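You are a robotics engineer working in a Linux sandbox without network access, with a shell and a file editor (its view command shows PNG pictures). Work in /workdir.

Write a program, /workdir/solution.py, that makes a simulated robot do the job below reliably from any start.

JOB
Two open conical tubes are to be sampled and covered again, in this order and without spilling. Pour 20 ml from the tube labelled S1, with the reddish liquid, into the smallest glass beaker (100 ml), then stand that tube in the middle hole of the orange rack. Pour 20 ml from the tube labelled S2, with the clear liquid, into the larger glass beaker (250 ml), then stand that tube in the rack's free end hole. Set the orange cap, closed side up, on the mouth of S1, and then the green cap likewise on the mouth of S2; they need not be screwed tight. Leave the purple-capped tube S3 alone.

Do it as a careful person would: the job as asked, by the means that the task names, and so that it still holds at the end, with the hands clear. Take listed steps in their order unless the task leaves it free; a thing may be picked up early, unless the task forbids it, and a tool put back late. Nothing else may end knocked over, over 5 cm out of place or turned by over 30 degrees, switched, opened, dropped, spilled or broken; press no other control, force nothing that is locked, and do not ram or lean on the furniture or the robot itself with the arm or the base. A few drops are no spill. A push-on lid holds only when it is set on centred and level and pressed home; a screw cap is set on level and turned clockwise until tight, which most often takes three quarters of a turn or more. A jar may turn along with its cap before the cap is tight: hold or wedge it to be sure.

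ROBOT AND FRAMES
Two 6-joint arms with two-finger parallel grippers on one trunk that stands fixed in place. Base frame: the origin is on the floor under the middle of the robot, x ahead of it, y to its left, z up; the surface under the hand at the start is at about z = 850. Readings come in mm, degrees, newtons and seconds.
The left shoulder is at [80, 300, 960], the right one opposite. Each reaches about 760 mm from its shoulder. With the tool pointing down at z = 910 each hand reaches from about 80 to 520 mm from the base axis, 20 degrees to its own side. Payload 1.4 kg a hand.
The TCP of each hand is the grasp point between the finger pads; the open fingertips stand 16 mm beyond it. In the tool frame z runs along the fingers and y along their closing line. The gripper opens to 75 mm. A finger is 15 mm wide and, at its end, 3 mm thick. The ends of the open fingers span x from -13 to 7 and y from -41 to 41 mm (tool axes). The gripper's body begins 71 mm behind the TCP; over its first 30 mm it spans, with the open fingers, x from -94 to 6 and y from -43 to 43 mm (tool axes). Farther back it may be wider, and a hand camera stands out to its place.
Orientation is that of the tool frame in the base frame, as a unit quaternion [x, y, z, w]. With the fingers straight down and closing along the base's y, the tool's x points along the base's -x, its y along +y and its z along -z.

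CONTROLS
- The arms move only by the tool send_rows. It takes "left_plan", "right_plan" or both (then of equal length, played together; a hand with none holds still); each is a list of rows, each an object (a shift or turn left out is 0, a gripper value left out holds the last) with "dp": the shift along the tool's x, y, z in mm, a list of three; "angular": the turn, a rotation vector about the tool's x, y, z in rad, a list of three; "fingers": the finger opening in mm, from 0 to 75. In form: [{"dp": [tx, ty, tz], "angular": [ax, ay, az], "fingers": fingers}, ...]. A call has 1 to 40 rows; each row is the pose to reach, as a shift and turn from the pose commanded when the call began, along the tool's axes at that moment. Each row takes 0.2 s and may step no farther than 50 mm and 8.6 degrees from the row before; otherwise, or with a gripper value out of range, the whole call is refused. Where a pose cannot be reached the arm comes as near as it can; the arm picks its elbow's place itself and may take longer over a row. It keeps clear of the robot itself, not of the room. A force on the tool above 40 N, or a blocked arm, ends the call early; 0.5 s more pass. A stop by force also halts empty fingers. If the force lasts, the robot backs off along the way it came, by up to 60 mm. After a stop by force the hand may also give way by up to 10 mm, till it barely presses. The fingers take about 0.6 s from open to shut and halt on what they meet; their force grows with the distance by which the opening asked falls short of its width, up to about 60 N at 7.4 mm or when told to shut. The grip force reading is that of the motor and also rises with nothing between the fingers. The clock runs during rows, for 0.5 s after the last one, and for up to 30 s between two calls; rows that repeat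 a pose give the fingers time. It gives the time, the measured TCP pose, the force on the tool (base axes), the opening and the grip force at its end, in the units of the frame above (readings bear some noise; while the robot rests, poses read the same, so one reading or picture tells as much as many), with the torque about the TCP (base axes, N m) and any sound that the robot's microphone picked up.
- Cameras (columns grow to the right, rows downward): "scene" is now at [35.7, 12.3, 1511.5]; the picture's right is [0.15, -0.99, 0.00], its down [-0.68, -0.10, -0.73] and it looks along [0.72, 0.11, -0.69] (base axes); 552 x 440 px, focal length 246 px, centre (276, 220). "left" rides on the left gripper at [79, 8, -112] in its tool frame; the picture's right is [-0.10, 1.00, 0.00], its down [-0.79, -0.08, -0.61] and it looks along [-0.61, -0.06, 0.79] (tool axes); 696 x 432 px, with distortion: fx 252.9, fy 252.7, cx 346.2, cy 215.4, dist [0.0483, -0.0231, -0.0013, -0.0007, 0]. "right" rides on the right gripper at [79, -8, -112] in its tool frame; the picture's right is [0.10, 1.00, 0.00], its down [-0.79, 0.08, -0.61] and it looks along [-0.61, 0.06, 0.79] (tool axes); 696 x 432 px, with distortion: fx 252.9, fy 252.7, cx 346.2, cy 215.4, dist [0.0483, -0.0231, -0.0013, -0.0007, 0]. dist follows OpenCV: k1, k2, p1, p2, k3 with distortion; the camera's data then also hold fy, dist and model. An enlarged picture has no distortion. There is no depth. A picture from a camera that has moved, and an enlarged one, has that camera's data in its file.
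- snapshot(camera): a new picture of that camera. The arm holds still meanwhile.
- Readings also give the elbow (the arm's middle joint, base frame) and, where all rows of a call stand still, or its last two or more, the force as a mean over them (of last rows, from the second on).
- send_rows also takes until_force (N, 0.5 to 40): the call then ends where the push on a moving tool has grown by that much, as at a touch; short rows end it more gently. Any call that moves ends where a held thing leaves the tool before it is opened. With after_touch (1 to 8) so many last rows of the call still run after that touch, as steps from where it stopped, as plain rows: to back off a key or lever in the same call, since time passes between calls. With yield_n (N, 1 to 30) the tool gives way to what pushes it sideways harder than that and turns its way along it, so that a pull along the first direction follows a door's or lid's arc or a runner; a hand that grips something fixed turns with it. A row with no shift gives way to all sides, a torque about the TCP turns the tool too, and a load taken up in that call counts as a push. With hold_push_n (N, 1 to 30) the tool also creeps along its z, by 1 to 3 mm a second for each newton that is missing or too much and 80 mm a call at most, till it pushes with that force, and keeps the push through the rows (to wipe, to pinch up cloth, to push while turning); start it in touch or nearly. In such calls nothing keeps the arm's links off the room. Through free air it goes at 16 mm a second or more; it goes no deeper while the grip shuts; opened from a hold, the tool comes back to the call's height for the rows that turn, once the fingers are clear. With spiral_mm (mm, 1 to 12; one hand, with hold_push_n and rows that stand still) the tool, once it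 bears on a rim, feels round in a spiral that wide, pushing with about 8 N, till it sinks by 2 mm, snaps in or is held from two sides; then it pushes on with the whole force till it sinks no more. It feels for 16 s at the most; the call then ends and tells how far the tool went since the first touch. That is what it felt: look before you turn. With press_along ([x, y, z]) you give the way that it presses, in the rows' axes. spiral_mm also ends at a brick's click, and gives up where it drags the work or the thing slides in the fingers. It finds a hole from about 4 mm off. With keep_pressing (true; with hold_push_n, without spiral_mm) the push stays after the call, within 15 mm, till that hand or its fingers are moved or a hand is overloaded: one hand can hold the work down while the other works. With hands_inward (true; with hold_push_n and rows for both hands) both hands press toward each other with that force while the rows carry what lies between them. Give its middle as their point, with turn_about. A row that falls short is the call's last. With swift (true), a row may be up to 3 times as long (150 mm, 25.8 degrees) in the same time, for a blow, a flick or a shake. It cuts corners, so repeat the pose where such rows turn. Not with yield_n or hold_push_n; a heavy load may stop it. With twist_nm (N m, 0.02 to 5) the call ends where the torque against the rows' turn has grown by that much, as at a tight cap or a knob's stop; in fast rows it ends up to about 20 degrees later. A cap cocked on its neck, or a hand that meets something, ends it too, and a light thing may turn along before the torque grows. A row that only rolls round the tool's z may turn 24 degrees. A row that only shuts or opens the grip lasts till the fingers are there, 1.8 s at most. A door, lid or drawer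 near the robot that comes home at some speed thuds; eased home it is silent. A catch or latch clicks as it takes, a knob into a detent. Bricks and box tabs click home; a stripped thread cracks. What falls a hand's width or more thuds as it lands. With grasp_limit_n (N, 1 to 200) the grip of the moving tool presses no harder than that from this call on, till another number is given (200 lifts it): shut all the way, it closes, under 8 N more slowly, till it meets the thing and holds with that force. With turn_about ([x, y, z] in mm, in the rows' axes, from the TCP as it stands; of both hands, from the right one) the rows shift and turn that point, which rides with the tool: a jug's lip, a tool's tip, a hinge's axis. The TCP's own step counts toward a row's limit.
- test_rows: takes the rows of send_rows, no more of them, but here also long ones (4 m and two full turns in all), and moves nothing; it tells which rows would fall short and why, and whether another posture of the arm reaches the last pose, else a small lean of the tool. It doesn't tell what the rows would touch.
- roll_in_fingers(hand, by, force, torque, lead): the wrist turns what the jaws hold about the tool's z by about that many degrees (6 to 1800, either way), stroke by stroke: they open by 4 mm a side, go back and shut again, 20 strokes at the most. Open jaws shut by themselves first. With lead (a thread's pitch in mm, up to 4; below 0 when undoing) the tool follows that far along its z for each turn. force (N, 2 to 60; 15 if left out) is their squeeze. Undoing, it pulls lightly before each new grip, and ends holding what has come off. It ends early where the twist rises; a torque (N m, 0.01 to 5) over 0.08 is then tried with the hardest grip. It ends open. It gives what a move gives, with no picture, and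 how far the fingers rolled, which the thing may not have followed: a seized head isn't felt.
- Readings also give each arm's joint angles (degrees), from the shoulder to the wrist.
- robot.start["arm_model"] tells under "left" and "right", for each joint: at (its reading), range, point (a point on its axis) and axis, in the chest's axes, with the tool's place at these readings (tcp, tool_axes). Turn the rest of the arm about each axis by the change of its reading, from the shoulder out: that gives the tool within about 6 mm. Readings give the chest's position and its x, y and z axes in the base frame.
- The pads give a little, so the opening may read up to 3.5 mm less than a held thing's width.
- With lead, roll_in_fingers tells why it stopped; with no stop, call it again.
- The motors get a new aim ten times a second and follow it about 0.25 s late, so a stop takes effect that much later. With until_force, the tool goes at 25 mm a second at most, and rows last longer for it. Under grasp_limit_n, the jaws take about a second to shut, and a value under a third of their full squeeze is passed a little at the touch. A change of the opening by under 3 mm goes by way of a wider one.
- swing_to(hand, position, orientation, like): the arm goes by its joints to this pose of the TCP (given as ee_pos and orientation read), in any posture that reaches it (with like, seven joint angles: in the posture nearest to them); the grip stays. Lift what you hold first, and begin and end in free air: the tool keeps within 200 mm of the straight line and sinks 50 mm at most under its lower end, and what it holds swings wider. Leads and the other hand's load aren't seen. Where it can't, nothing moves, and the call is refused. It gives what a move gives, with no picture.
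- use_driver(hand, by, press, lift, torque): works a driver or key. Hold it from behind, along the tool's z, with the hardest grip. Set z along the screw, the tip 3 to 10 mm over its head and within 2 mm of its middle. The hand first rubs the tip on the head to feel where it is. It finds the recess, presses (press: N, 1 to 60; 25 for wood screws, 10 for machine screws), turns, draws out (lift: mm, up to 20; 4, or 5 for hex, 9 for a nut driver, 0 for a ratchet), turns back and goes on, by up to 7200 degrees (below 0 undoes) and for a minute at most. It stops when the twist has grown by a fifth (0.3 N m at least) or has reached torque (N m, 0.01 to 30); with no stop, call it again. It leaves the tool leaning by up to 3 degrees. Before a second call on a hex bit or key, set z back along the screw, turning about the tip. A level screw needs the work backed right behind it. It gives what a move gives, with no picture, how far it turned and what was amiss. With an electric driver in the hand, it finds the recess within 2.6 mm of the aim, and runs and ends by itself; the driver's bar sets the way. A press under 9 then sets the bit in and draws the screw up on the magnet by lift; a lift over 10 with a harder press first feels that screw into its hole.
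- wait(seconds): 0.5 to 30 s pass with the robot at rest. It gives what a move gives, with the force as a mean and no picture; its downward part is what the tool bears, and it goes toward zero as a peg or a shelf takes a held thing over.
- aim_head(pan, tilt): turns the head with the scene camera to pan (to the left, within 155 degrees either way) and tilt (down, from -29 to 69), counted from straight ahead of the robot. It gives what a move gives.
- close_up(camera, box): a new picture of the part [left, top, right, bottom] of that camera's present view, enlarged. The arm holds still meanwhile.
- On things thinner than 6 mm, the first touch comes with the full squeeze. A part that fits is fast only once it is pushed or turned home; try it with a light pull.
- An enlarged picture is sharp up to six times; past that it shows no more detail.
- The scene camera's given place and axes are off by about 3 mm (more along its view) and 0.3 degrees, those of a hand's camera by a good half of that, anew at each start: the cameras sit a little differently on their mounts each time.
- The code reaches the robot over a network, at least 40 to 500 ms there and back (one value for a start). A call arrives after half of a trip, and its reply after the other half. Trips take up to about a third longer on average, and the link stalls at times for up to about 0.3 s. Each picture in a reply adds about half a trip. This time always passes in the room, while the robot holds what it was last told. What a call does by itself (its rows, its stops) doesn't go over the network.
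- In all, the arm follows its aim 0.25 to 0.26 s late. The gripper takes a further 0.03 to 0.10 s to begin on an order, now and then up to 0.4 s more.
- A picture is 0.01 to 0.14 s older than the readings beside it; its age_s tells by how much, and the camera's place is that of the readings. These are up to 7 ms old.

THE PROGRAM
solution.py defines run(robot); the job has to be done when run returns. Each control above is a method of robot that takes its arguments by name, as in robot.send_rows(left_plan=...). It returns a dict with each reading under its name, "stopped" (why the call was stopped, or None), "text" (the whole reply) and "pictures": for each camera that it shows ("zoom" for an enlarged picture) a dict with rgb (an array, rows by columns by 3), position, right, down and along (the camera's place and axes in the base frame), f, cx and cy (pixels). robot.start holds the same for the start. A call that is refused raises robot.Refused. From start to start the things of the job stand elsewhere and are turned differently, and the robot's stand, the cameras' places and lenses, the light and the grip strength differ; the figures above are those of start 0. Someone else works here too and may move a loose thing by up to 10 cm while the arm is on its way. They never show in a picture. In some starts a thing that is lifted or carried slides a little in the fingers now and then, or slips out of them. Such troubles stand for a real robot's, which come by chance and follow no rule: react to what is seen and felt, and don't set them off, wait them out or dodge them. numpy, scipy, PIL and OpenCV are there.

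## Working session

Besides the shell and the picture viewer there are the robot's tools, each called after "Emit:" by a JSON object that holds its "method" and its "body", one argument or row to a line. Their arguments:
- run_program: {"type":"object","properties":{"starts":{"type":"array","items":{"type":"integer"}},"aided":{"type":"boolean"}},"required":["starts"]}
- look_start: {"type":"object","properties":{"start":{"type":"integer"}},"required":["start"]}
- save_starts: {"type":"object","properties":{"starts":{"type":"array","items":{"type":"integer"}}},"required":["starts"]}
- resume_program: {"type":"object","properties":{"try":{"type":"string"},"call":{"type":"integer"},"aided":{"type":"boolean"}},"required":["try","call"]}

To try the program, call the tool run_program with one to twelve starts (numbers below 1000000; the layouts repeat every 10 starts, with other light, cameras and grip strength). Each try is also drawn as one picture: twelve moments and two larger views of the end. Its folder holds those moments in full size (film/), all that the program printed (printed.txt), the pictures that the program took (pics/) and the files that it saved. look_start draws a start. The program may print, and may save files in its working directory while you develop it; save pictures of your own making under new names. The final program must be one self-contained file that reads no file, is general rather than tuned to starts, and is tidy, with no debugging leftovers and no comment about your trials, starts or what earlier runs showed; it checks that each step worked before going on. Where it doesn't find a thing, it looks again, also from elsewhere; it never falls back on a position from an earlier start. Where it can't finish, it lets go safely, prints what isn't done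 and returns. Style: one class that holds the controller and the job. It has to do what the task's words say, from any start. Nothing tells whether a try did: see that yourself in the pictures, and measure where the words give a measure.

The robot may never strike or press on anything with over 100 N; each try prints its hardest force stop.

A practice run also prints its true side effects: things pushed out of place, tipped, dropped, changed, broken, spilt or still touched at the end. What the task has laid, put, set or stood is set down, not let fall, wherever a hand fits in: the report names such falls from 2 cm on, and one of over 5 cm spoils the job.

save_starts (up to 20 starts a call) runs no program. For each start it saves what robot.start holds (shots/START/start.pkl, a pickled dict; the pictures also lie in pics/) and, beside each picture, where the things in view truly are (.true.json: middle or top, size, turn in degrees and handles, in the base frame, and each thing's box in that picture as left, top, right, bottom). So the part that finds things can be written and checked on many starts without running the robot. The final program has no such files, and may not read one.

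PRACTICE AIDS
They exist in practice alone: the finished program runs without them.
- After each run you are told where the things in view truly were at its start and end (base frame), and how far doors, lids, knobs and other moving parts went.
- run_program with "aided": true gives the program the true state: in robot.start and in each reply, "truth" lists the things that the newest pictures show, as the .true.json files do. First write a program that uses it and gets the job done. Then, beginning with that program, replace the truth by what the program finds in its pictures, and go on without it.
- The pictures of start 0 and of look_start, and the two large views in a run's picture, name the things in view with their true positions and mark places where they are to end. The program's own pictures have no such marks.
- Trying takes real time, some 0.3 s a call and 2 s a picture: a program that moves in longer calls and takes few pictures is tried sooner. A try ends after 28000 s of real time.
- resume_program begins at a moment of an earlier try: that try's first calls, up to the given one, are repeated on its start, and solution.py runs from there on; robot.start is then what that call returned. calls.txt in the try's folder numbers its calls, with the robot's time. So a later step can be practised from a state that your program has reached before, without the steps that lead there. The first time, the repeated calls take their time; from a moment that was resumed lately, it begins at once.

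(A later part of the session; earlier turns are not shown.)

```bash
cd /workdir; cat dev/p2_vision.py dev/p2b_plan.py dev/p2c_glass.py
```

```text
# ---------------------------------------------------------------- pictures

def make_view(picture):
    """A picture with its camera: frame has the picture's right, down and along as its axes."""
    left, _, right = np.linalg.svd(np.column_stack([picture["right"], picture["down"], picture["along"]]))
    return SimpleNamespace(
        rgb=picture["rgb"].astype(np.float32), frame=pose(picture["position"], left @ right),
        focal=np.array([picture["f"], picture.get("fy", picture["f"])]),
        centre=np.array([picture["cx"], picture["cy"]]) - 0.5,
        distortion=np.array(picture.get("dist", np.zeros(5)), float))


def project(view, points):
    local = (np.asarray(points, float) - place(view.frame)) @ view.frame[:3, :3]
    depth = np.maximum(local[..., 2], 1e-3)
    x, y = np.clip(local[..., 0] / depth, -1.8, 1.8), np.clip(local[..., 1] / depth, -1.3, 1.3)
    if view.distortion.any():
        k1, k2, p1, p2, k3 = view.distortion
        r2 = x * x + y * y
        gain = 1 + r2 * (k1 + r2 * (k2 + r2 * k3))
        x, y = x * gain + 2 * p1 * x * y + p2 * (r2 + 2 * x * x), y * gain + p1 * (r2 + 2 * y * y) + 2 * p2 * x * y
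    return np.stack([x, y], -1) * view.focal + view.centre


def rays(view, pixels):
    flat = (np.asarray(pixels, float) - view.centre) / view.focal
    if view.distortion.any():
        flat = cv2.undistortPoints(flat.reshape(-1, 1, 2), np.eye(3), view.distortion).reshape(flat.shape)
    return unit(np.concatenate([flat, np.ones(flat.shape[:-1] + (1,))], -1) @ view.frame[:3, :3].T)


def at_height(view, pixels, height):
    """Where the sight lines of pixels meet a level plane."""
    lines = rays(view, pixels)
    return place(view.frame) + lines * ((height - place(view.frame)[2]) / lines[..., 2:])


def in_view(view, pixels, margin=3):
    return ((pixels > margin) & (pixels < np.array(view.rgb.shape[1::-1]) - 1 - margin)).all(-1)


def sample(image, pixels):
    grid = np.ascontiguousarray(pixels.reshape(-1, pixels.shape[-2], 2), np.float32)
    values = cv2.remap(image, grid, None, cv2.INTER_LINEAR, borderMode=cv2.BORDER_REPLICATE)
    return values.reshape(pixels.shape[:-1] + image.shape[2:])


def bench_colour(view):
    hsv = cv2.cvtColor(view.rgb / 255, cv2.COLOR_RGB2HSV)
    beige = (hsv[..., 0] > 20) & (hsv[..., 0] < 110) & (hsv[..., 1] > 0.08) & (hsv[..., 1] < 0.45) & (hsv[..., 2] > 0.45)
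    return np.median(view.rgb[beige], 0)


# Mixes of red, green and blue, each relative to the bench's colour, that are zero on the bench.
TINTS = {"orange": (1, 0, -1), "green": (-1.2, 1.5, -0.3), "purple": (0, -1, 1)}


# ---------------------------------------------------------------- shapes

RACK_HOLES = np.array([-84.0, -42, 0, 42, 84])
RACK_TOP, RACK_FLOOR, HOLE_RADIUS = 54.3, 3.8, 15.5
RACK_BOARDS = [((-36, -110, 0), (36, 110, RACK_FLOOR)), ((-30, -110, 0), (30, -106, RACK_TOP)),
               ((-30, 106, 0), (30, 110, RACK_TOP)), ((-30, -110, RACK_TOP - 4.2), (30, 110, RACK_TOP))]
CAP_RADIUS, CAP_HEIGHT = 17.4, 11.6


def ring(radius, height, count, middle=(0, 0)):
    angles = np.arange(count) * 2 * np.pi / count
    out = np.column_stack([np.cos(angles), np.sin(angles), np.zeros(count)])
    return radius * out + [*middle, height], np.cross(Z, out)


def line(start, end, spacing):
    start, end = np.array(start, float), np.array(end, float)
    count = max(1, int(np.linalg.norm(end - start) / spacing))
    return start + (end - start) * ((np.arange(count) + 0.5) / count)[:, None], np.tile(unit(end - start), (count, 1))


def joined(curves):
    return tuple(np.concatenate(part) for part in zip(*curves))


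def side_lines(eye, radius, low, high, spacing):
    """The two lines along which a cylinder about z turns away from the eye."""
    toward, spread = np.arctan2(eye[1], eye[0]), np.arccos(min(1, radius / np.hypot(eye[0], eye[1])))
    feet = [radius * np.array([np.cos(angle), np.sin(angle), 0]) for angle in (toward - spread, toward + spread)]
    return [line(foot + low * Z, foot + high * Z, spacing) for foot in feet]


def box_span(eye, lines, low, high):
    with np.errstate(divide="ignore", invalid="ignore"):
        a, b = (np.array(low) - eye) / lines, (np.array(high) - eye) / lines
    return np.minimum(a, b).max(-1), np.maximum(a, b).min(-1)


def hits_cylinder(eye, lines, radius, height):
    a, b = (lines[..., :2] ** 2).sum(-1) + 1e-12, lines[..., :2] @ eye[:2]
    square = b * b - a * (eye[:2] @ eye[:2] - radius ** 2)
    root = np.sqrt(np.maximum(square, 0))
    with np.errstate(divide="ignore", invalid="ignore"):
        foot, top = -eye[2] / lines[..., 2], (height - eye[2]) / lines[..., 2]
    enter = np.maximum((-b - root) / a, np.minimum(foot, top))
    return (square > 0) & (enter > 0) & (enter < np.minimum((-b + root) / a, np.maximum(foot, top)))


def hits_rack(eye, lines):
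    spans = [box_span(eye, lines, low, high) for low, high in RACK_BOARDS]
    hit = [(enter < leave) & (enter > 0) for enter, leave in spans]
    ends = [eye + lines * np.where(hit[-1], along, 0)[..., None] for along in spans[-1]]
    for hole in RACK_HOLES:
        hit[-1] &= ~np.all([np.hypot(end[..., 0], end[..., 1] - hole) < HOLE_RADIUS for end in ends], 0)
    return np.any(hit, 0)


def rack_edges(_eye):
    curves = [ring(HOLE_RADIUS, z, 24, (0, hole)) for hole in RACK_HOLES for z in (RACK_BOARDS[-1][0][2], RACK_TOP)]
    for s in (-1, 1):
        curves += [line((s * x, -108, z), (s * x, 108, z), 5)
                   for x, z in ((36, 0), (36, RACK_FLOOR), (30, RACK_BOARDS[-1][0][2]), (30, RACK_TOP))]
        curves += [line((s * 30, y, 6), (s * 30, y, 48), 4) for y in (-110, -106, 106, 110)]
        curves += [line((-x, s * 110, z), (x, s * 110, z), 4) for x, z in ((34, 0), (28, RACK_TOP))]
    return joined(curves)


def cap_edges(eye):
    return joined([ring(CAP_RADIUS, 0, 48), ring(CAP_RADIUS - 0.3, CAP_HEIGHT, 48)]
                  + side_lines(eye, CAP_RADIUS, 1, CAP_HEIGHT - 1, 2))


def tint_edge(tint):
    """Scores, along profiles that run outward, where a colour gives way to a pale background."""
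    def score(profiles):
        colour = profiles @ np.array(TINTS[tint], np.float32)
        slope = -gaussian_filter1d(colour, 1.5, axis=1, order=1)
        beyond = np.minimum(np.arange(colour.shape[1]) + 6, colour.shape[1] - 1)
        return np.where((colour[:, beyond] < 0.25) & (profiles[:, beyond, 1] > 0.42), slope / 0.025, 0)
    return score


RACK = SimpleNamespace(edges=rack_edges, hits=hits_rack, score=tint_edge("orange"))
CAPS = {tint: SimpleNamespace(edges=cap_edges, score=tint_edge(tint),
                              hits=lambda eye, lines: hits_cylinder(eye, lines, CAP_RADIUS - 0.15, CAP_HEIGHT))
        for tint in TINTS}


# ---------------------------------------------------------------- fitting shapes to pictures

def outline(view, shape, frame, hidden=None):
    """The shape's edge points that lie on its outline in a view, their pixels and outward normals there."""
    eye = carry(inverse(frame), place(view.frame))
    points, tangents = shape.edges(eye)
    pixels = project(view, carry(frame, points))
    along = unit(project(view, carry(frame, points + 0.2 * tangents)) - pixels)
    normals = along[:, ::-1] * [1, -1]
    gap = view.focal[0] / np.linalg.norm(eye - points, axis=1, keepdims=True)
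    hit = [shape.hits(eye, rays(view, pixels + mm * gap * normals) @ frame[:3, :3]) for mm in (-1.8, -0.35, 0.35, 1.8)]
    keep = (hit[0] == hit[1]) & (hit[2] == hit[3]) & (hit[1] != hit[2]) & in_view(view, pixels)
    keep &= (carry(frame, points) - place(view.frame)) @ view.frame[:3, 2] > 20
    if hidden is not None:
        keep &= ~hidden(rays(view, pixels))
    return points[keep], pixels[keep], (normals * np.where(hit[1], 1, -1)[:, None])[keep]


def find_edges(view, score, pixels, normals, reach):
    """For each outline point the offset of the best edge along its normal, and whether there is one."""
    offsets = np.arange(-reach - 4, reach + 4.01, 0.5)
    response = score(sample(view.rgb, pixels[:, None] + normals[:, None] * offsets[:, None]) / view.bench)
    best = 8 + response[:, 8:-8].argmax(1)
    before, peak, after = (response[np.arange(len(best)), best + k] for k in (-1, 0, 1))
    fine = np.clip(0.5 * (before - after) / np.minimum(before - 2 * peak + after, -1e-6), -1, 1)
    return offsets[best] + 0.5 * fine, (peak > 1) & (before <= peak) & (after <= peak)


def fit_shape(view, shape, guess, spread, reach, hidden=None):
    """Moves a shape from its guessed pose until its outline lies on the picture's edges.

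    spread is the guess's uncertainty in the shape's own axes (mm, degrees), reach the first search
    width in pixels. The result tells the pose, the weight of the evidence for it, and how many of
    the outline's points, and what share of them, were found in place.
    """
    frame, prior = guess, np.diag(1 / np.array(spread, float) ** 2)
    result = SimpleNamespace(frame=guess, weight=np.zeros((6, 6)), count=0, share=0.0)
    for width in np.geomspace(reach, 2, 6).round():
        points, pixels, normals = outline(view, shape, frame, hidden)
        if len(points) < 8:
            break
        offsets, found = find_edges(view, shape.score, pixels, normals, width)
        points, normals, targets = points[found], normals[found], (pixels + normals * offsets[:, None])[found]
        for _ in range(3):
            def misses(step):
                return ((project(view, carry(frame @ from_step(step), points)) - targets) * normals).sum(1)
            miss = misses(np.zeros(6))
            slopes = np.column_stack([(misses(0.01 * axis) - miss) / 0.01 for axis in np.eye(6)])
            weighted = slopes.T / (1 + (4 * miss / width) ** 2) / (0.3 * width) ** 2
            step = np.linalg.solve(weighted @ slopes + prior, -weighted @ miss - prior @ to_step(inverse(guess) @ frame))
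            frame = frame @ from_step(step)
        count = int((np.abs(miss) < 1).sum())
        result = SimpleNamespace(frame=frame, weight=weighted @ slopes, count=count, share=count / len(found))
    return result


def swivel_onto(view, shape, frame, degrees):
    """The shape's pose after the swivel about the camera that best lays it on its colour in the picture."""
    points, _, normals = outline(view, shape, frame)
    mask = cv2.GaussianBlur(((view.rgb / view.bench) @ TINTS["orange"] > 0.4).astype(np.float32), (0, 0), 2.5)
    steps = np.arange(-degrees, degrees + 0.1, 0.8)
    turns = np.stack(np.meshgrid(steps, steps, steps[::4]), -1).reshape(-1, 3)
    frames = view.frame @ pose(rotation=Rotation.from_rotvec(np.radians(turns)).as_matrix()) @ inverse(view.frame) @ frame
    pixels = project(view, carry(frames, points))
    return frames[(sample(mask, pixels - 3 * normals) - sample(mask, pixels + 3 * normals)).sum(1).argmax()]


# ---------------------------------------------------------------- room for the arm

TUBE_RADIUS, TUBE_HEIGHT, GRIP_HEIGHT = 14.1, 113.0, 72.0
BEAKERS = {"small beaker": (27.0, 71.0), "large beaker": (37.0, 96.0)}
TRAVEL = 1065.0


def hand_balls(hand, opening):
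    """Balls (x, y, z, radius, in the tool frame) that cover the fingers, the gripper and its camera."""
    balls = [(x, y, -80, 10) for x in np.linspace(-86, -2, 6) for y in np.linspace(-33, 33, 5)]
    balls += [(-44, 0, z, 31) for z in (-105, -135)] + [(-84, 0, -102, 16), (79, 8 * SIDE[hand], -112, 19)]
    balls += [(x, 6 * SIDE[hand], -122, 12) for x in (0, 20, 40, 58)]
    for s in (-1, 1):
        for z, thick in ((13, 2), (2, 3.5), (-10, 6), (-23, 8.5), (-36, 11), (-50, 13), (-64, 13)):
            far = -78 if z < -55 else -8 + 0.65 * (z - 16) + thick / 2
            balls += [(x, s * (opening / 2 + thick + (16 - z) / 25), z, thick + 1)
                      for x in np.linspace(far, 7 - thick, 2 + int(-far / 14))]
    return np.array(balls, float)


def tube_balls():
    return np.array([(0, 0, z, TUBE_RADIUS + 1) for z in np.linspace(8, TUBE_HEIGHT - 7, 9)])


def arm_balls(hand, tools, q):
    """Middles and radii of balls that cover the wrist and the forearm."""
    wrist = place(tools) - tools[..., :3, :3] @ TCP_FROM_WRIST
    pan, upper, pitch = (np.radians(a)[..., None] for a in (q[..., 0], q[..., 1], q[..., 1:4].sum(-1) - 90))
    out = np.cos(pan) * X + np.sin(pan) * Y
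    joint = wrist - WRIST * (np.cos(pitch) * out - np.sin(pitch) * Z)
    motor = wrist + 45 * (np.sin(pitch) * out + np.cos(pitch) * Z)
    elbow = arm_base(hand) + 20 * out + UPPER_ARM * (np.sin(upper) * out + np.cos(upper) * Z)
    middles = [wrist, motor, (wrist + joint) / 2] + [joint + share * (elbow - joint) for share in (0, 0.2, 0.4, 0.6)]
    return np.stack(middles, -2), np.array([40, 42, 45, 52, 50, 50, 50.0])


def gaps(points, posts, rack):
    """The distance from points to the nearest of the rack and some upright cylinders (x, y, radius, top)."""
    def outside(parts):
        return np.linalg.norm(np.maximum(parts, 0), axis=-1) + np.minimum(parts.max(-1), 0)

    local = (points - place(rack)) @ rack[:3, :3]
    nearest = outside(np.abs(local) - [33, 110, RACK_TOP])
    for x, y, radius, top in posts:
        across = np.hypot(points[..., 0] - x, points[..., 1] - y) - radius
        nearest = np.minimum(nearest, outside(np.stack([across, points[..., 2] - top], -1)))
    return nearest


def tube_in_hand(pitch):
    """The pose in the tool frame of a tube that was gripped upright; its x points away from the wrist."""
    return inverse(pose(GRIP_HEIGHT * Z + heading(0, pitch) @ [2, 0, -3], heading(0, pitch)))


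def pouring_poses(hold, spot, yaw, side, tilts):
    """Tool poses that tilt a held tube, with its lip over a spot and the fingers' heading at yaw.

    side is the direction round the tube, from its x, in which it is tipped. Below the tilt at which
    pouring can begin the tube is higher, so that upright it clears everything on the bench.
    """
    tilts = np.asarray(tilts, float)
    out = turn(Z, side) @ X
    tipped = turn(np.cross(Z, out), tilts)
    fingers = tipped @ hold[2, :3]
    tipped = turn(Z, yaw - np.degrees(np.arctan2(fingers[:, 1], fingers[:, 0]))) @ tipped
    rise = np.cos(np.radians(np.minimum(tilts / 66, 1) * 90)) ** 2 * (TRAVEL + TUBE_HEIGHT - GRIP_HEIGHT - spot[2])
    lip = TUBE_RADIUS * out + TUBE_HEIGHT * Z
    flow = unit((tipped @ (out + Z)) * [1, 1, 0])
    return pose(spot + rise[:, None] * Z - 5 * flow - tipped @ lip, tipped) @ inverse(hold)


def stream_gap(hand, hold, side):
    """How near to the fingers the stream runs when a held tube is tipped to that side."""
    out = turn(Z, side) @ X
    down = np.sin(np.radians(78)) * out - np.cos(np.radians(78)) * Z
    stream = carry(hold, TUBE_RADIUS * out + TUBE_HEIGHT * Z + np.arange(0, 60, 3)[:, None] * down)
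    balls = hand_balls(hand, 2 * TUBE_RADIUS)
    return (np.linalg.norm(stream[:, None] - balls[:, :3], axis=-1) - balls[:, 3]).min()


# ---------------------------------------------------------------- finding round things

def arc(eye, radius, height, first, last, count, up):
    """Points, tangents and outward directions on a ring, between two angles counted from the eye's side."""
    angles = np.arctan2(eye[1], eye[0]) + np.radians(np.linspace(first, last, count))
    out = np.column_stack([np.cos(angles), np.sin(angles), np.zeros(count)])
    return radius * out + height * Z, np.cross(Z, out), np.tile(up * Z, (count, 1))


def sides(eye, radius, low, high, count):
    """The same for the two lines along which a cylinder turns away from the eye."""
    spread = np.degrees(np.arccos(min(1, radius / np.hypot(eye[0], eye[1]))))
    feet = np.repeat(arc(eye, radius, 0, -spread, spread, 2, 0)[0], count, 0)
    return feet + np.tile(np.linspace(low, high, count), 2)[:, None] * Z, np.tile(Z, (2 * count, 1)), unit(feet)


def cylinder(eye, radius, low, high, count):
    """The outline of a cylinder, with about count points on each of its four parts."""
    far, near = (100, 260), (-80, 80)
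    return joined([arc(eye, radius, high, *(far if eye[2] > high else near), count, 1),
                   arc(eye, radius, low, *(near if eye[2] > low else far), count, -1),
                   sides(eye, radius, low + 1, high - 1, int(np.clip(count * (high - low) / (3 * radius), 4, count)))])


def plastic_contrast(inside, _on, outside):
    return ((inside - outside) @ np.array([[-1, 0], [0, -1.6], [1, 1]], np.float32)).max(-1) / 0.08


def glass_contrast(inside, on, outside):
    return (np.minimum(inside, outside) - on).mean(-1) / 0.04


def tube_shape(red):
    def body(colours):
        redness = colours[..., 0] - colours[..., 1]
        return (redness > 0.3) if red else (redness < 0.1) & (colours[..., 2] - colours[..., 0] > 0.05)
    return SimpleNamespace(radius=TUBE_RADIUS, height=TUBE_HEIGHT, contrast=plastic_contrast, body=body, heights=(20, 34),
                           edges=lambda eye: cylinder(eye, TUBE_RADIUS, 0, TUBE_HEIGHT, 18))


def cap_shape(tint):
    tint = np.array(tint, np.float32)
    return SimpleNamespace(radius=CAP_RADIUS, height=CAP_HEIGHT, heights=(6, 11), body=lambda colours: colours @ tint > 0.45,
                           contrast=lambda inside, _on, outside: (inside - outside) @ tint / 0.5,
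                           edges=lambda eye: cylinder(eye, CAP_RADIUS, 0, CAP_HEIGHT, 22))


def beaker_shape(radius, height):
    return SimpleNamespace(radius=radius, height=height, contrast=glass_contrast, body=None,
                           edges=lambda eye: arc(eye, radius, height, -115, 115, 50, 1))


SHAPES = {"S1": tube_shape(True), "S2": tube_shape(False),
          "small beaker": beaker_shape(27.0, 70.5), "large beaker": beaker_shape(37.0, 95.5),
          "orange cap": cap_shape((1.2, -0.6, -0.6)), "green cap": cap_shape((-1, 1, 0)), "purple cap": cap_shape((0, -1, 1))}


def blurred(view, blur):
    """The logarithm of a picture's colours relative to the bench's, blurred."""
    if blur not in view.blurs:
        view.blurs[blur] = np.log((cv2.GaussianBlur(view.rgb, (0, 0), blur) + 10) / (view.bench + 10))
    return view.blurs[blur]


def match(view, shape, frames, mm):
    """For each pose of a shape, how well the picture bears it out to within some mm, up to 1."""
    eye = carry(inverse(frames[len(frames) // 2]), place(view.frame))
    blur = round(float(np.clip(mm * view.focal[0] / np.linalg.norm(eye), 0.9, 6)), 1)
    points, tangents, outward = shape.edges(eye)
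    pixels, ahead, beyond = (project(view, carry(frames, points + 0.1 * way)) for way in (0, tangents, outward))
    normals = unit(ahead - pixels)[..., ::-1] * [1, -1]
    normals *= np.sign((normals * (beyond - pixels)).sum(-1, keepdims=True)) * 1.5 * blur
    evidence = np.tanh(shape.contrast(*(sample(blurred(view, blur), pixels + k * normals) for k in (-1, 0, 1))))
    score = (evidence * in_view(view, pixels)).mean(-1)
    if shape.body is None:
        return score
    body = np.vstack([arc(eye, 0.9 * shape.radius, z, -40, 40, 5, 0)[0] for z in shape.heights])
    return score * (0.4 + 0.6 * shape.body(sample(blurred(view, blur), project(view, carry(frames, body)))).mean(-1))


def home_in(views, shape, frame, ways, reach):
    """Searches round a pose along some ways (steps of about 1 mm), coarsely first. Gives the best pose and its match."""
    step = max(reach / {2: 12, 3: 5}.get(len(ways), 2), 0.4)
    while True:
        offsets = np.arange(-round(reach / step), round(reach / step) + 1) * step
        steps = np.stack(np.meshgrid(*[offsets] * len(ways)), -1).reshape(-1, len(ways)) @ np.array(ways, float)
        frames = frame @ pose(steps[:, :3], Rotation.from_rotvec(np.radians(steps[:, 3:])).as_matrix())
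        scores = np.mean([match(view, shape, frames, step / 2) for view in views], 0)
        frame = frames[scores.argmax()]
        if step < 0.1:
            return frame, scores.max()
        reach, step = step * (1.5 if len(ways) < 4 else 1), step / 2


SLIDE = np.eye(6)[:2]


def search(view, shape, low, high, taken):
    """The best place for a shape standing on the bench between two corners, where taken says that it is free."""
    spots = np.mgrid[low[0]:high[0]:4, low[1]:high[1]:4, BENCH:BENCH + 1].reshape(3, -1).T
    spots = spots[in_view(view, project(view, spots + 0.7 * shape.height * Z), 10) & ~taken(spots)]
    if not len(spots):
        return pose(), 0.0
    away = place(view.frame) - spots
    frames = pose(spots, turn(Z, np.degrees(np.arctan2(away[:, 1], away[:, 0]))))
    scores = np.concatenate([match(view, shape, part, 2) for part in np.array_split(frames, 1 + len(frames) // 4000)])
    return max((home_in([view], shape, pose(spots[i]), SLIDE, 4) for i in np.argsort(scores)[-5:]), key=lambda found: found[1])
```

```bash
cd /workdir; cat dev/p3_arm.py dev/p4_plan.py dev/dbg.py dev/e5.py
```

```text
class Trouble(Exception):
    """A step that did not work out."""


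class Job:
    def __init__(self, robot):
        self.robot, self.reading = robot, robot.start
        self.views = {name: make_view(picture) for name, picture in robot.start["pictures"].items()}
        self.arms = {hand: self.new_arm(hand) for hand in SIDE}
        self.rack = None

    # ------------------------------------------------------------ the arms' true poses

    def new_arm(self, hand):
        """What is known of an arm. errors: joint offsets, base shift, camera shift and camera turn."""
        q = self.joints(hand)
        read = pose(self.reading[hand + "_ee_pos"], Rotation.from_quat(self.reading[hand + "_orientation"]).as_matrix())
        return SimpleNamespace(
            start=q, aim=q, errors=np.zeros(15), sightings=[], lead=np.array([-FRICTION, FRICTION]),
            mount=inverse(read) @ self.views[hand].frame, load=None)

    def joints(self, hand):
        q = np.array(self.reading[hand + "_joint angles"], float)[[0, 1, 3, 4, 5, 6]]
        return q * [-1, 1, 1, 1, -1, -1] + [0, 0, 0, 0, 180, 0] if hand == "left" else q

    def true_pose(self, hand, q, lag, errors):
        return shifted(tool_pose(hand, q + errors[:6] + sag(q) + BACKLASH * lag), errors[6:9])

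    def tool(self, hand):
        arm, q = self.arms[hand], self.joints(hand)
        return self.true_pose(hand, q, np.clip(q - arm.aim, -1, 1), arm.errors)

    def joints_for(self, hand, tool):
        """The joint readings at which the tool truly has this pose."""
        errors = self.arms[hand].errors
        q = joint_angles(hand, shifted(tool, -errors[6:9])) - errors[:6]
        return q - sag(q)

    def mount(self, hand, errors=None):
        arm = self.arms[hand]
        errors = arm.errors if errors is None else errors
        return shifted(arm.mount, errors[9:12]) @ from_step(np.r_[0, 0, 0, errors[12:]])

    def learn_arm(self, hand):
        """Fits the arm's errors to all that its camera has seen of the rack."""
        arm = self.arms[hand]
        q, lag, seen, rack, root = (np.array(part) for part in zip(*arm.sightings))

        def misses(errors):
            gaps = inverse(self.true_pose(hand, q, lag, errors) @ self.mount(hand, errors) @ seen) @ rack
            steps = np.hstack([place(gaps), np.degrees(Rotation.from_matrix(gaps[:, :3, :3]).as_rotvec())])
            at_start = place(self.true_pose(hand, arm.start, 0, errors) - tool_pose(hand, arm.start))
            return np.r_[np.einsum("nij,ni->nj", root, steps).ravel(), errors[:6] / [0.7, 0.7, 0.7, 3, 2, 3],
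                         at_start / [6, 6, 3], errors[9:12] / 1.7, errors[12:] / 0.2]

        for _ in range(4):
            miss = misses(arm.errors)
            slopes = np.column_stack([(misses(arm.errors + 1e-3 * axis) - miss) / 1e-3 for axis in np.eye(15)])
            arm.errors = arm.errors - np.linalg.lstsq(slopes, miss, rcond=None)[0]

    def sight_rack(self, hand, view=None, hidden=None):
        """Finds the rack in the hand's camera and learns from it where the hand truly is."""
        arm = self.arms[hand]
        view = view or self.look(hand)
        guess = self.rack if len(arm.sightings) > 1 else swivel_onto(view, RACK, self.rack, 9 if not arm.sightings else 4)
        fit = fit_shape(view, RACK, guess, [15, 15, 15, 4, 4, 4], 10, hidden)
        self.note("rack", hand, view, RACK, fit)
        if fit.count < 50 or fit.share < 0.4:
            return None
        lever = np.eye(6)
        lever[:3, 3:] = np.radians(np.cross(np.eye(3), carry(inverse(fit.frame), place(view.frame)))).T * -1
        noise = inverse(fit.weight + 1e-4 * np.eye(6)) + lever @ np.diag([0.5] * 3 + [0.1] * 3) ** 2 @ lever.T
        q = self.joints(hand)
        arm.sightings.append((q, np.clip(q - arm.aim, -1, 1), inverse(view.frame) @ fit.frame, self.rack,
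                              np.linalg.cholesky(inverse(noise))))
        self.learn_arm(hand)
        return fit

    # ------------------------------------------------------------ moving

    def play(self, hand, aims, fingers=None, **options):
        """Sends the arm through these joint aims, one to a row."""
        arm = self.arms[hand]
        for first in range(0, len(aims), 40):
            part = np.array(aims[first:first + 40])
            steps = [to_step(step) for step in inverse(tool_pose(hand, arm.aim)) @ tool_pose(hand, part)]
            rows = [{"dp": step[:3].tolist(), "angular": np.radians(step[3:]).tolist()} for step in steps]
            if fingers is not None:
                rows[0]["fingers"] = float(fingers)
            self.reading = self.robot.send_rows(**{hand + "_plan": rows}, **options)
            arm.aim = part[-1]
            if self.reading["stopped"] or np.abs(self.joints(hand) - arm.aim).max() > 6:
                print("STOP", self.reading["text"][:300], self.joints(hand) - arm.aim)
                arm.aim = self.joints(hand)
                raise Trouble(f"the {hand} arm was stopped: {self.reading['stopped']}")

    def follow(self, hand, poses, fingers=None, rest=1):
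        """Moves the tool through true poses, with each joint's aim ahead by what its friction takes."""
        arm, now = self.arms[hand], self.joints(hand)
        path = self.joints_for(hand, np.asarray(poses))
        if joint_room(path).min() < 0:
            raise Trouble(f"a pose is out of the {hand} arm's reach")
        aims, mark, way = [], now.copy(), np.zeros(6)
        for q in path:
            moving = np.abs(q - mark) > 0.07
            way, mark = np.where(moving, np.sign(q - mark), way), np.where(moving, q, mark)
            lead = np.where(way > 0, arm.lead[1], arm.lead[0])
            aims.append(np.where(way == 0, arm.lead.mean(0) + now, q + lead * (1 + BACKLASH)))
        self.play(hand, aims + [aims[-1]] * rest, fingers)
        lead, moved = arm.aim - self.joints(hand), (self.joints(hand) - now) * way > 0.25
        for joint in np.flatnonzero(moved):
            known = arm.lead[int(way[joint] > 0)]
            known[joint] += 0.5 * np.clip(lead[joint] - known[joint], -0.3, 0.3)

    def move(self, hand, target, mm=30, degrees=6, fingers=None):
        self.follow(hand, between(self.tool(hand), target, mm, degrees), fingers)

    def settle(self, hand, target, point=(0, 0, 0), mm=0.6, tries=5):
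        """Nudges the tool until a point that rides with it is where the target pose has it."""
        for _ in range(tries):
            if np.linalg.norm(carry(self.tool(hand), point) - carry(target, point)) < mm:
                break
            self.follow(hand, [target], rest=2)

    def grip(self, hand, opening, **options):
        self.play(hand, [self.arms[hand].aim] * 3, opening, **options)
        return self.reading[hand + "_grip_width"]

    # ------------------------------------------------------------ looking

    def look(self, camera, around=None, margin=0.0):
        """A picture with the camera's true pose; enlarged to the points in around, if there are any."""
        wide = self.views[camera]
        if camera in SIDE:
            wide.frame = self.tool(camera) @ self.mount(camera)
        if around is None:
            view = self.views[camera] = make_view(self.robot.snapshot(camera=camera)["pictures"][camera])
            view.bench = bench_colour(view)
        else:
            size = np.array(wide.rgb.shape[1::-1])
            pixels = project(wide, around)
            half = size * np.clip((np.ptp(pixels, axis=0) / size).max() * (1 + margin), 1 / 6, 0.95) / 2
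            middle = np.clip((pixels.min(0) + pixels.max(0)) / 2, half, size - half)
            box = np.r_[middle - half, middle + half].round().astype(int).tolist()
            picture = self.robot.close_up(camera=camera, box=box)["pictures"]["zoom"]
            view = make_view(picture)
            view.bench = wide.bench
            view.given = view.frame
        if camera in SIDE:
            view.frame = wide.frame
        return view

    # ------------------------------------------------------------ planning

    def posts(self, skip=()):
        return [(*place(thing.frame)[:2], thing.radius, place(thing.frame)[2] + thing.height)
                for name, thing in self.things.items() if name not in skip]

    def room(self, hand, tools, opening, skip=(), hold=None):
        """For each pose, the least gap in mm between the arm, with the tube it holds, and the things."""
        q = self.joints_for(hand, tools)
        reach = joint_room(q)
        balls = hand_balls(hand, opening)
        if hold is not None:
            balls = np.vstack([balls, np.column_stack([carry(hold, tube_balls()[:, :3]), tube_balls()[:, 3]])])
        middles, radii = arm_balls(hand, tools, np.nan_to_num(q))
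        points, radii = np.concatenate([carry(tools, balls[:, :3]), middles], -2), np.r_[balls[:, 3], radii]
        gap = (gaps(points, self.posts(skip), self.rack) - radii).min(-1)
        return np.where(reach < 3, -100, np.minimum(gap, 4 * reach))

    def bearing(self, hand, point):
        away = point - arm_base(hand)
        return np.degrees(np.arctan2(away[1], away[0]))

    def plan_reach(self, hand, point, hold, opening, skip):
        """The best way to face an upright thing at a point, coming from above: its worth and the tool's pose."""
        offsets = np.arange(-60, 61, 5.0)
        tools = pose(point, turn(Z, self.bearing(hand, point) + offsets)) @ inverse(hold)
        rises = np.array([0, 25, 50, 90, TRAVEL - place(tools[0])[2]])
        room = self.room(hand, pose(rises[:, None, None] * Z) @ tools, opening, skip).min(0)
        worth = np.minimum(room, 22) - 0.06 * np.abs(offsets)
        return worth.max(), tools[worth.argmax()]

    def plan_pour(self, hand, name, beaker, hold):
        """The best way to pour into a beaker: its worth, and the spot, yaw and side for pouring_poses."""
        rim = carry(self.things[beaker].frame, self.things[beaker].height * Z)
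        tilts, offsets = np.array([0, 15, 30, 42, 52, 60, 66, 72, 78, 86]), np.arange(-48, 49, 8.0)
        best = (-np.inf, None)
        for side in (-72, -64, -56, -48, 48, 56, 64, 72):
            dry = stream_gap(hand, hold, side)
            for height in (20, 28, 38, 50):
                ways = [(rim + height * Z, self.bearing(hand, rim) + offset, side) for offset in offsets]
                tools = np.array([pouring_poses(hold, *way, tilts) for way in ways])
                room = np.minimum(self.room(hand, tools, 2 * TUBE_RADIUS, [name, beaker], hold).min(1),
                                  self.room(hand, tools, 2 * TUBE_RADIUS, [name], hold).min(1) + 8)
                worth = np.minimum(room, 18) - 0.04 * np.abs(offsets) - 0.15 * (height - 20) - 1.5 * max(0, 11 - dry)
                if worth.max() > best[0]:
                    best = worth.max(), ways[worth.argmax()]
        return best

import pickle
np.set_printoptions(precision=2,suppress=True,linewidth=170)
LOG=[]
def keep(job,tag,view=None,**kw):
    d=dict(tag=tag,**kw)
    if view is not None:
        v=SimpleNamespace(**vars(view)); v.rgb=view.rgb.astype(np.uint8); d['view']=v
    d['tool']={h:job.tool(h) for h in SIDE}; d['time']=job.reading['time']; d['truth']=job.robot.truth
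    d['q']={h:job.joints(h) for h in SIDE}; d['width']={h:job.reading[h+'_grip_width'] for h in SIDE}
    LOG.append(d)
def dump(): pickle.dump(LOG,open('log.pkl','wb'))
class Spy:
    def __init__(s,r): s.r=r; s.start=r.start; s.truth=r.start.get('truth'); s.Refused=r.Refused; s.n=0
    def __getattr__(s,k):
        f=getattr(s.r,k)
        def g(**kw):
            o=f(**kw); s.truth=o.get('truth',s.truth); s.n+=1; return o
        return g
def note(self,what,hand,view,shape,fit):
    print(what,hand,fit.count,round(fit.share,2),to_step(inverse(self.rack)@fit.frame))
Job.note=note
def near(T,name,p):
    c=[t for t in T if t['name']==name]
    return min(c,key=lambda t:np.linalg.norm(np.array(t['centre'])-p))
def truth_things(j,T):
    c=np.array([t for t in T if t['name']=='tube rack'][0]['centre']); c[2]=850; j.rack=pose(c)
    tb=sorted([t['centre'] for t in T if t['name']=='sample tube' and t['centre'][2]<908],key=lambda c:c[1])
    bk=[t['centre'] for t in sorted([t for t in T if t['name']=='beaker'],key=lambda t:t['size'][0])]
    def th(p,r,h): return SimpleNamespace(frame=pose([p[0],p[1],850]),radius=r,height=h)
    j.things={'S1':th(tb[0],14.3,113),'S2':th(tb[1],14.3,113),'small beaker':th(bk[0],27.5,71),'large beaker':th(bk[1],37.5,96),'S3':th(c+[0,-84,0],17.5,120),'orange':th(c+[30,180,0],17.4,12),'green':th(c+[50,250,0],17.4,12)}
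def calib(j,h):
    s=SIDE[h]; c=place(j.rack)
    for off,dy,pi,ro in (((-110,s*130,190),0,62,0),((-70,s*60,190),-s*25,66,-s*35),((-40,s*100,230),0,45,-s*70),((-130,s*90,190),s*10,30,0),((-90,s*130,220),-s*10,40,s*65),((-90,s*110,210),s*15,45,0)):
        P=c+off; yaw=np.degrees(np.arctan2(P[1]-300*s,P[0]-60))+dy
        j.move(h,pose(P,heading(yaw,pi,ro))); j.sight_rack(h); keep(j,'calib',j.views[h],hand=h)
    print(j.arms[h].errors)
def park(j,h): j.move(h,pose([330,360*SIDE[h],1060],heading(10*SIDE[h],50)))
BODY=np.array([[x,y,z] for x in(-16,16) for y in(-16,16) for z in (0,113)])
def tube(j,h,name,bk,hole):
    robot=j.robot; hold=tube_in_hand(28)
    w,G=j.plan_reach(h,place(j.things[name].frame),hold,70,[name]); print('grasp worth',w)
    up=lambda T,z=TRAVEL: shifted(T,[0,0,z-place(T)[2]])
    j.move(h,up(G),fingers=70); j.move(h,shifted(G,[0,0,55])); keep(j,name+' pre',j.look(h),hand=h); keep(j,name+' prez',j.look(h,carry(j.things[name].frame,BODY),.1),hand=h)
    j.move(h,G,12); j.settle(h,G); print('grasp',to_step(inverse(G)@j.tool(h)))
    hold=inverse(j.tool(h))@pose(place(j.things[name].frame),(G@hold)[:3,:3])
    keep(j,name+' at',j.look(h),hand=h,hold=hold); keep(j,name+' atz',j.look(h,carry(j.things[name].frame,BODY),.1),hand=h,hold=hold)
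    print('width',j.grip(h,0,grasp_limit_n=25),j.grip(h,None),j.reading[h+'_grasp_force'])
    def pics(tag,scene=False,wide=False):
        if wide: keep(j,name+' '+tag+' wide',j.look(h),hand=h,hold=hold)
        keep(j,name+' '+tag,j.look(h,carry(j.tool(h)@hold,BODY),.1),hold=hold,hand=h)
        if scene: keep(j,name+' '+tag+' scene',j.look('scene',np.vstack([carry(j.tool(h)@hold,BODY),place(j.things[bk].frame)]),.2),hold=hold)
        t=near(robot.truth,'sample tube',carry(j.tool(h)@hold,[0,0,56.5]))
        print(tag,j.reading['time'],'model',carry(j.tool(h)@hold,[0,0,56.5]),np.degrees(np.arccos((j.tool(h)@hold)[2,2])).round(1),'true',t['centre'],t['tilt'],t['yaw'])
    pics('gripped')
    j.move(h,up(G),15); pics('lifted')
    w,way=j.plan_pour(h,name,bk,hold); print('pour',w,way)
    def tilt(a,b,step):
        n=int(np.ceil(abs(b-a)/step)); j.follow(h,pouring_poses(hold,*way,np.linspace(a,b,n+1)[1:]))
    j.move(h,pouring_poses(hold,*way,[0])[0],20); pics('over')
    tilt(0,56,4); pics('56',True,True)
    tilt(56,68,2); tilt(68,75,.4); pics('75',True,True); robot.wait(seconds=2); pics('75w'); tilt(75,0,4); pics('up75')
    tilt(0,68,4); tilt(68,74,1); tilt(74,79,.4); robot.wait(seconds=2); pics('79'); tilt(79,0,4); pics('up79')
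    tilt(0,72,4); tilt(72,78,1); tilt(78,82,.4); robot.wait(seconds=2); pics('82',True); tilt(82,0,4); pics('up82')
    P=carry(j.rack,[0,hole,RACK_FLOOR]); w,I=j.plan_reach(h,P,hold,44,[name]); print('insert',w)
    j.move(h,up(I),20); j.move(h,shifted(I,[0,0,62]),15); j.settle(h,shifted(I,[0,0,62]))
    fit=j.sight_rack(h); keep(j,name+' hole',j.views[h],hand=h,hold=hold); pics('holez')
    t=near(robot.truth,'sample tube',carry(j.tool(h)@hold,[0,0,56.5]))
    err=np.array(t['centre'])-carry(j.tool(h)@hold,[0,0,56.5]); I=shifted(I,-err)
    j.move(h,shifted(I,[0,0,56]),5); j.settle(h,shifted(I,[0,0,56]),place(hold)); pics('lip')
    j.move(h,shifted(I,[0,0,40]),3); print('in',to_step(j.tool(h)@inverse(shifted(I,[0,0,40])))[3:],place(j.tool(h))-place(I),j.reading[h+'_wrist_force'])
    j.move(h,shifted(I,[0,0,-1]),5); print('down',place(j.tool(h))-place(I),j.reading[h+'_wrist_force']); pics('down',False,True)
    j.grip(h,44); j.move(h,up(j.tool(h)),15)
    print('stood',near(robot.truth,'sample tube',P+56*Z),P)
    j.things[name].frame=pose(P); park(j,h)
def cap(j,h,name,tubename):
    robot=j.robot; c=place(j.things[name].frame)
    R=heading(0,58); hold=inverse(pose([0,0,2]+R@[-7,0,-16]+[-1,0,0],R))
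    w,G=j.plan_reach(h,c,hold,60,[name]); print('cap',w)
    up=lambda T,z=1030: shifted(T,[0,0,z-place(T)[2]])
    B=BODY*[1.3,1.3,.11]
    j.move(h,up(G),fingers=60); j.move(h,shifted(G,[0,0,40])); keep(j,name+' pre',j.look(h),hand=h); v=j.look(h,c+B,.5); keep(j,name+' prez',v,hand=h)
    fit=fit_shape(v,CAPS[name],pose(c),[5,5,.5,.2,.2,.01],30); print(fit.count,fit.share,place(fit.frame)-c); G=shifted(G,(place(fit.frame)-c)*[1,1,0])
    j.move(h,shifted(G,[0,0,12]),10); j.settle(h,shifted(G,[0,0,12])); j.move(h,G,4); j.settle(h,G); keep(j,name+' at',j.look(h,c+B,.5),hand=h)
    print('width',j.grip(h,0,grasp_limit_n=15),j.grip(h,None),j.reading[h+'_grasp_force'])
    j.move(h,up(G),15); v=j.look(h,carry(j.tool(h)@hold,B),.3); keep(j,name+' held',v,hand=h,hold=hold)
    t=near(robot.truth,'tube cap',carry(j.tool(h)@hold,[0,0,6])); print('model',carry(j.tool(h)@hold,[0,0,6]),t)
    m=place(j.things[tubename].frame)+113*Z; tt=near(robot.truth,'sample tube',m-56*Z); m[:2]=tt['centre'][:2]
    w,I=j.plan_reach(h,m,hold,50,[name,tubename]); print('on',w)
    j.move(h,up(I)); j.move(h,shifted(I,[0,0,24]),10); j.settle(h,shifted(I,[0,0,24])); j.sight_rack(h); keep(j,name+' above',j.views[h],hand=h,hold=hold)
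    for dz in (24,6):
        j.move(h,shifted(I,[0,0,dz]),5); j.settle(h,shifted(I,[0,0,dz]),place(hold))
        keep(j,name+f' above{dz}',j.look(h,np.vstack([carry(j.tool(h)@hold,B),m+B-25*Z]),.2),hand=h,hold=hold)
        t=near(robot.truth,'tube cap',carry(j.tool(h)@hold,[0,0,6])); err=np.array(t['centre'])-carry(j.tool(h)@hold,[0,0,6]); print('err',err,t['tilt'])
        if dz==24: I=shifted(I,-err)
    for dz in (2,-2,-5,-8,-11):
        j.move(h,shifted(I,[0,0,dz]),2); t=near(robot.truth,'tube cap',m); print(dz,place(j.tool(h))-place(I),j.reading[h+'_wrist_force'],t['centre'],t['tilt'])
    keep(j,name+' on',j.look(h,m+B,.5),hand=h,hold=hold)
    j.grip(h,50); j.move(h,up(j.tool(h)),10); keep(j,name+' off',j.look(h,m+B,.5),hand=h); print(near(robot.truth,'tube cap',m),near(robot.truth,'sample tube',m-56*Z))
    j.things[name].frame=pose(m-5*Z)
def survey(j):
    v=j.look('scene'); keep(j,'scene',v)
    for y in (-150,120): keep(j,'survey',j.look('scene',np.array([[x,y+d,z] for x in (400,700) for d in (-180,180) for z in (850,960)])))
    for n,t in j.things.items(): keep(j,'see '+n,j.look('scene',carry(t.frame,BODY*[2,2,1])))
def run(robot):
    robot=Spy(robot); j=Job(robot); T=robot.start['truth']
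    try:
        robot.aim_head(pan=0,tilt=48)
        for h in SIDE:
            j.move(h,shifted(j.tool(h),[0,0,70])); park(j,h)
        j.look('scene'); truth_things(j,robot.truth); survey(j)
        calib(j,'right'); tube(j,'right','S1','small beaker',0)
        calib(j,'left'); tube(j,'left','S2','large beaker',84)
        cap(j,'left','orange','S1'); cap(j,'left','green','S2'); park(j,'left'); survey(j)
        print('calls',robot.n)
    finally: dump()
```

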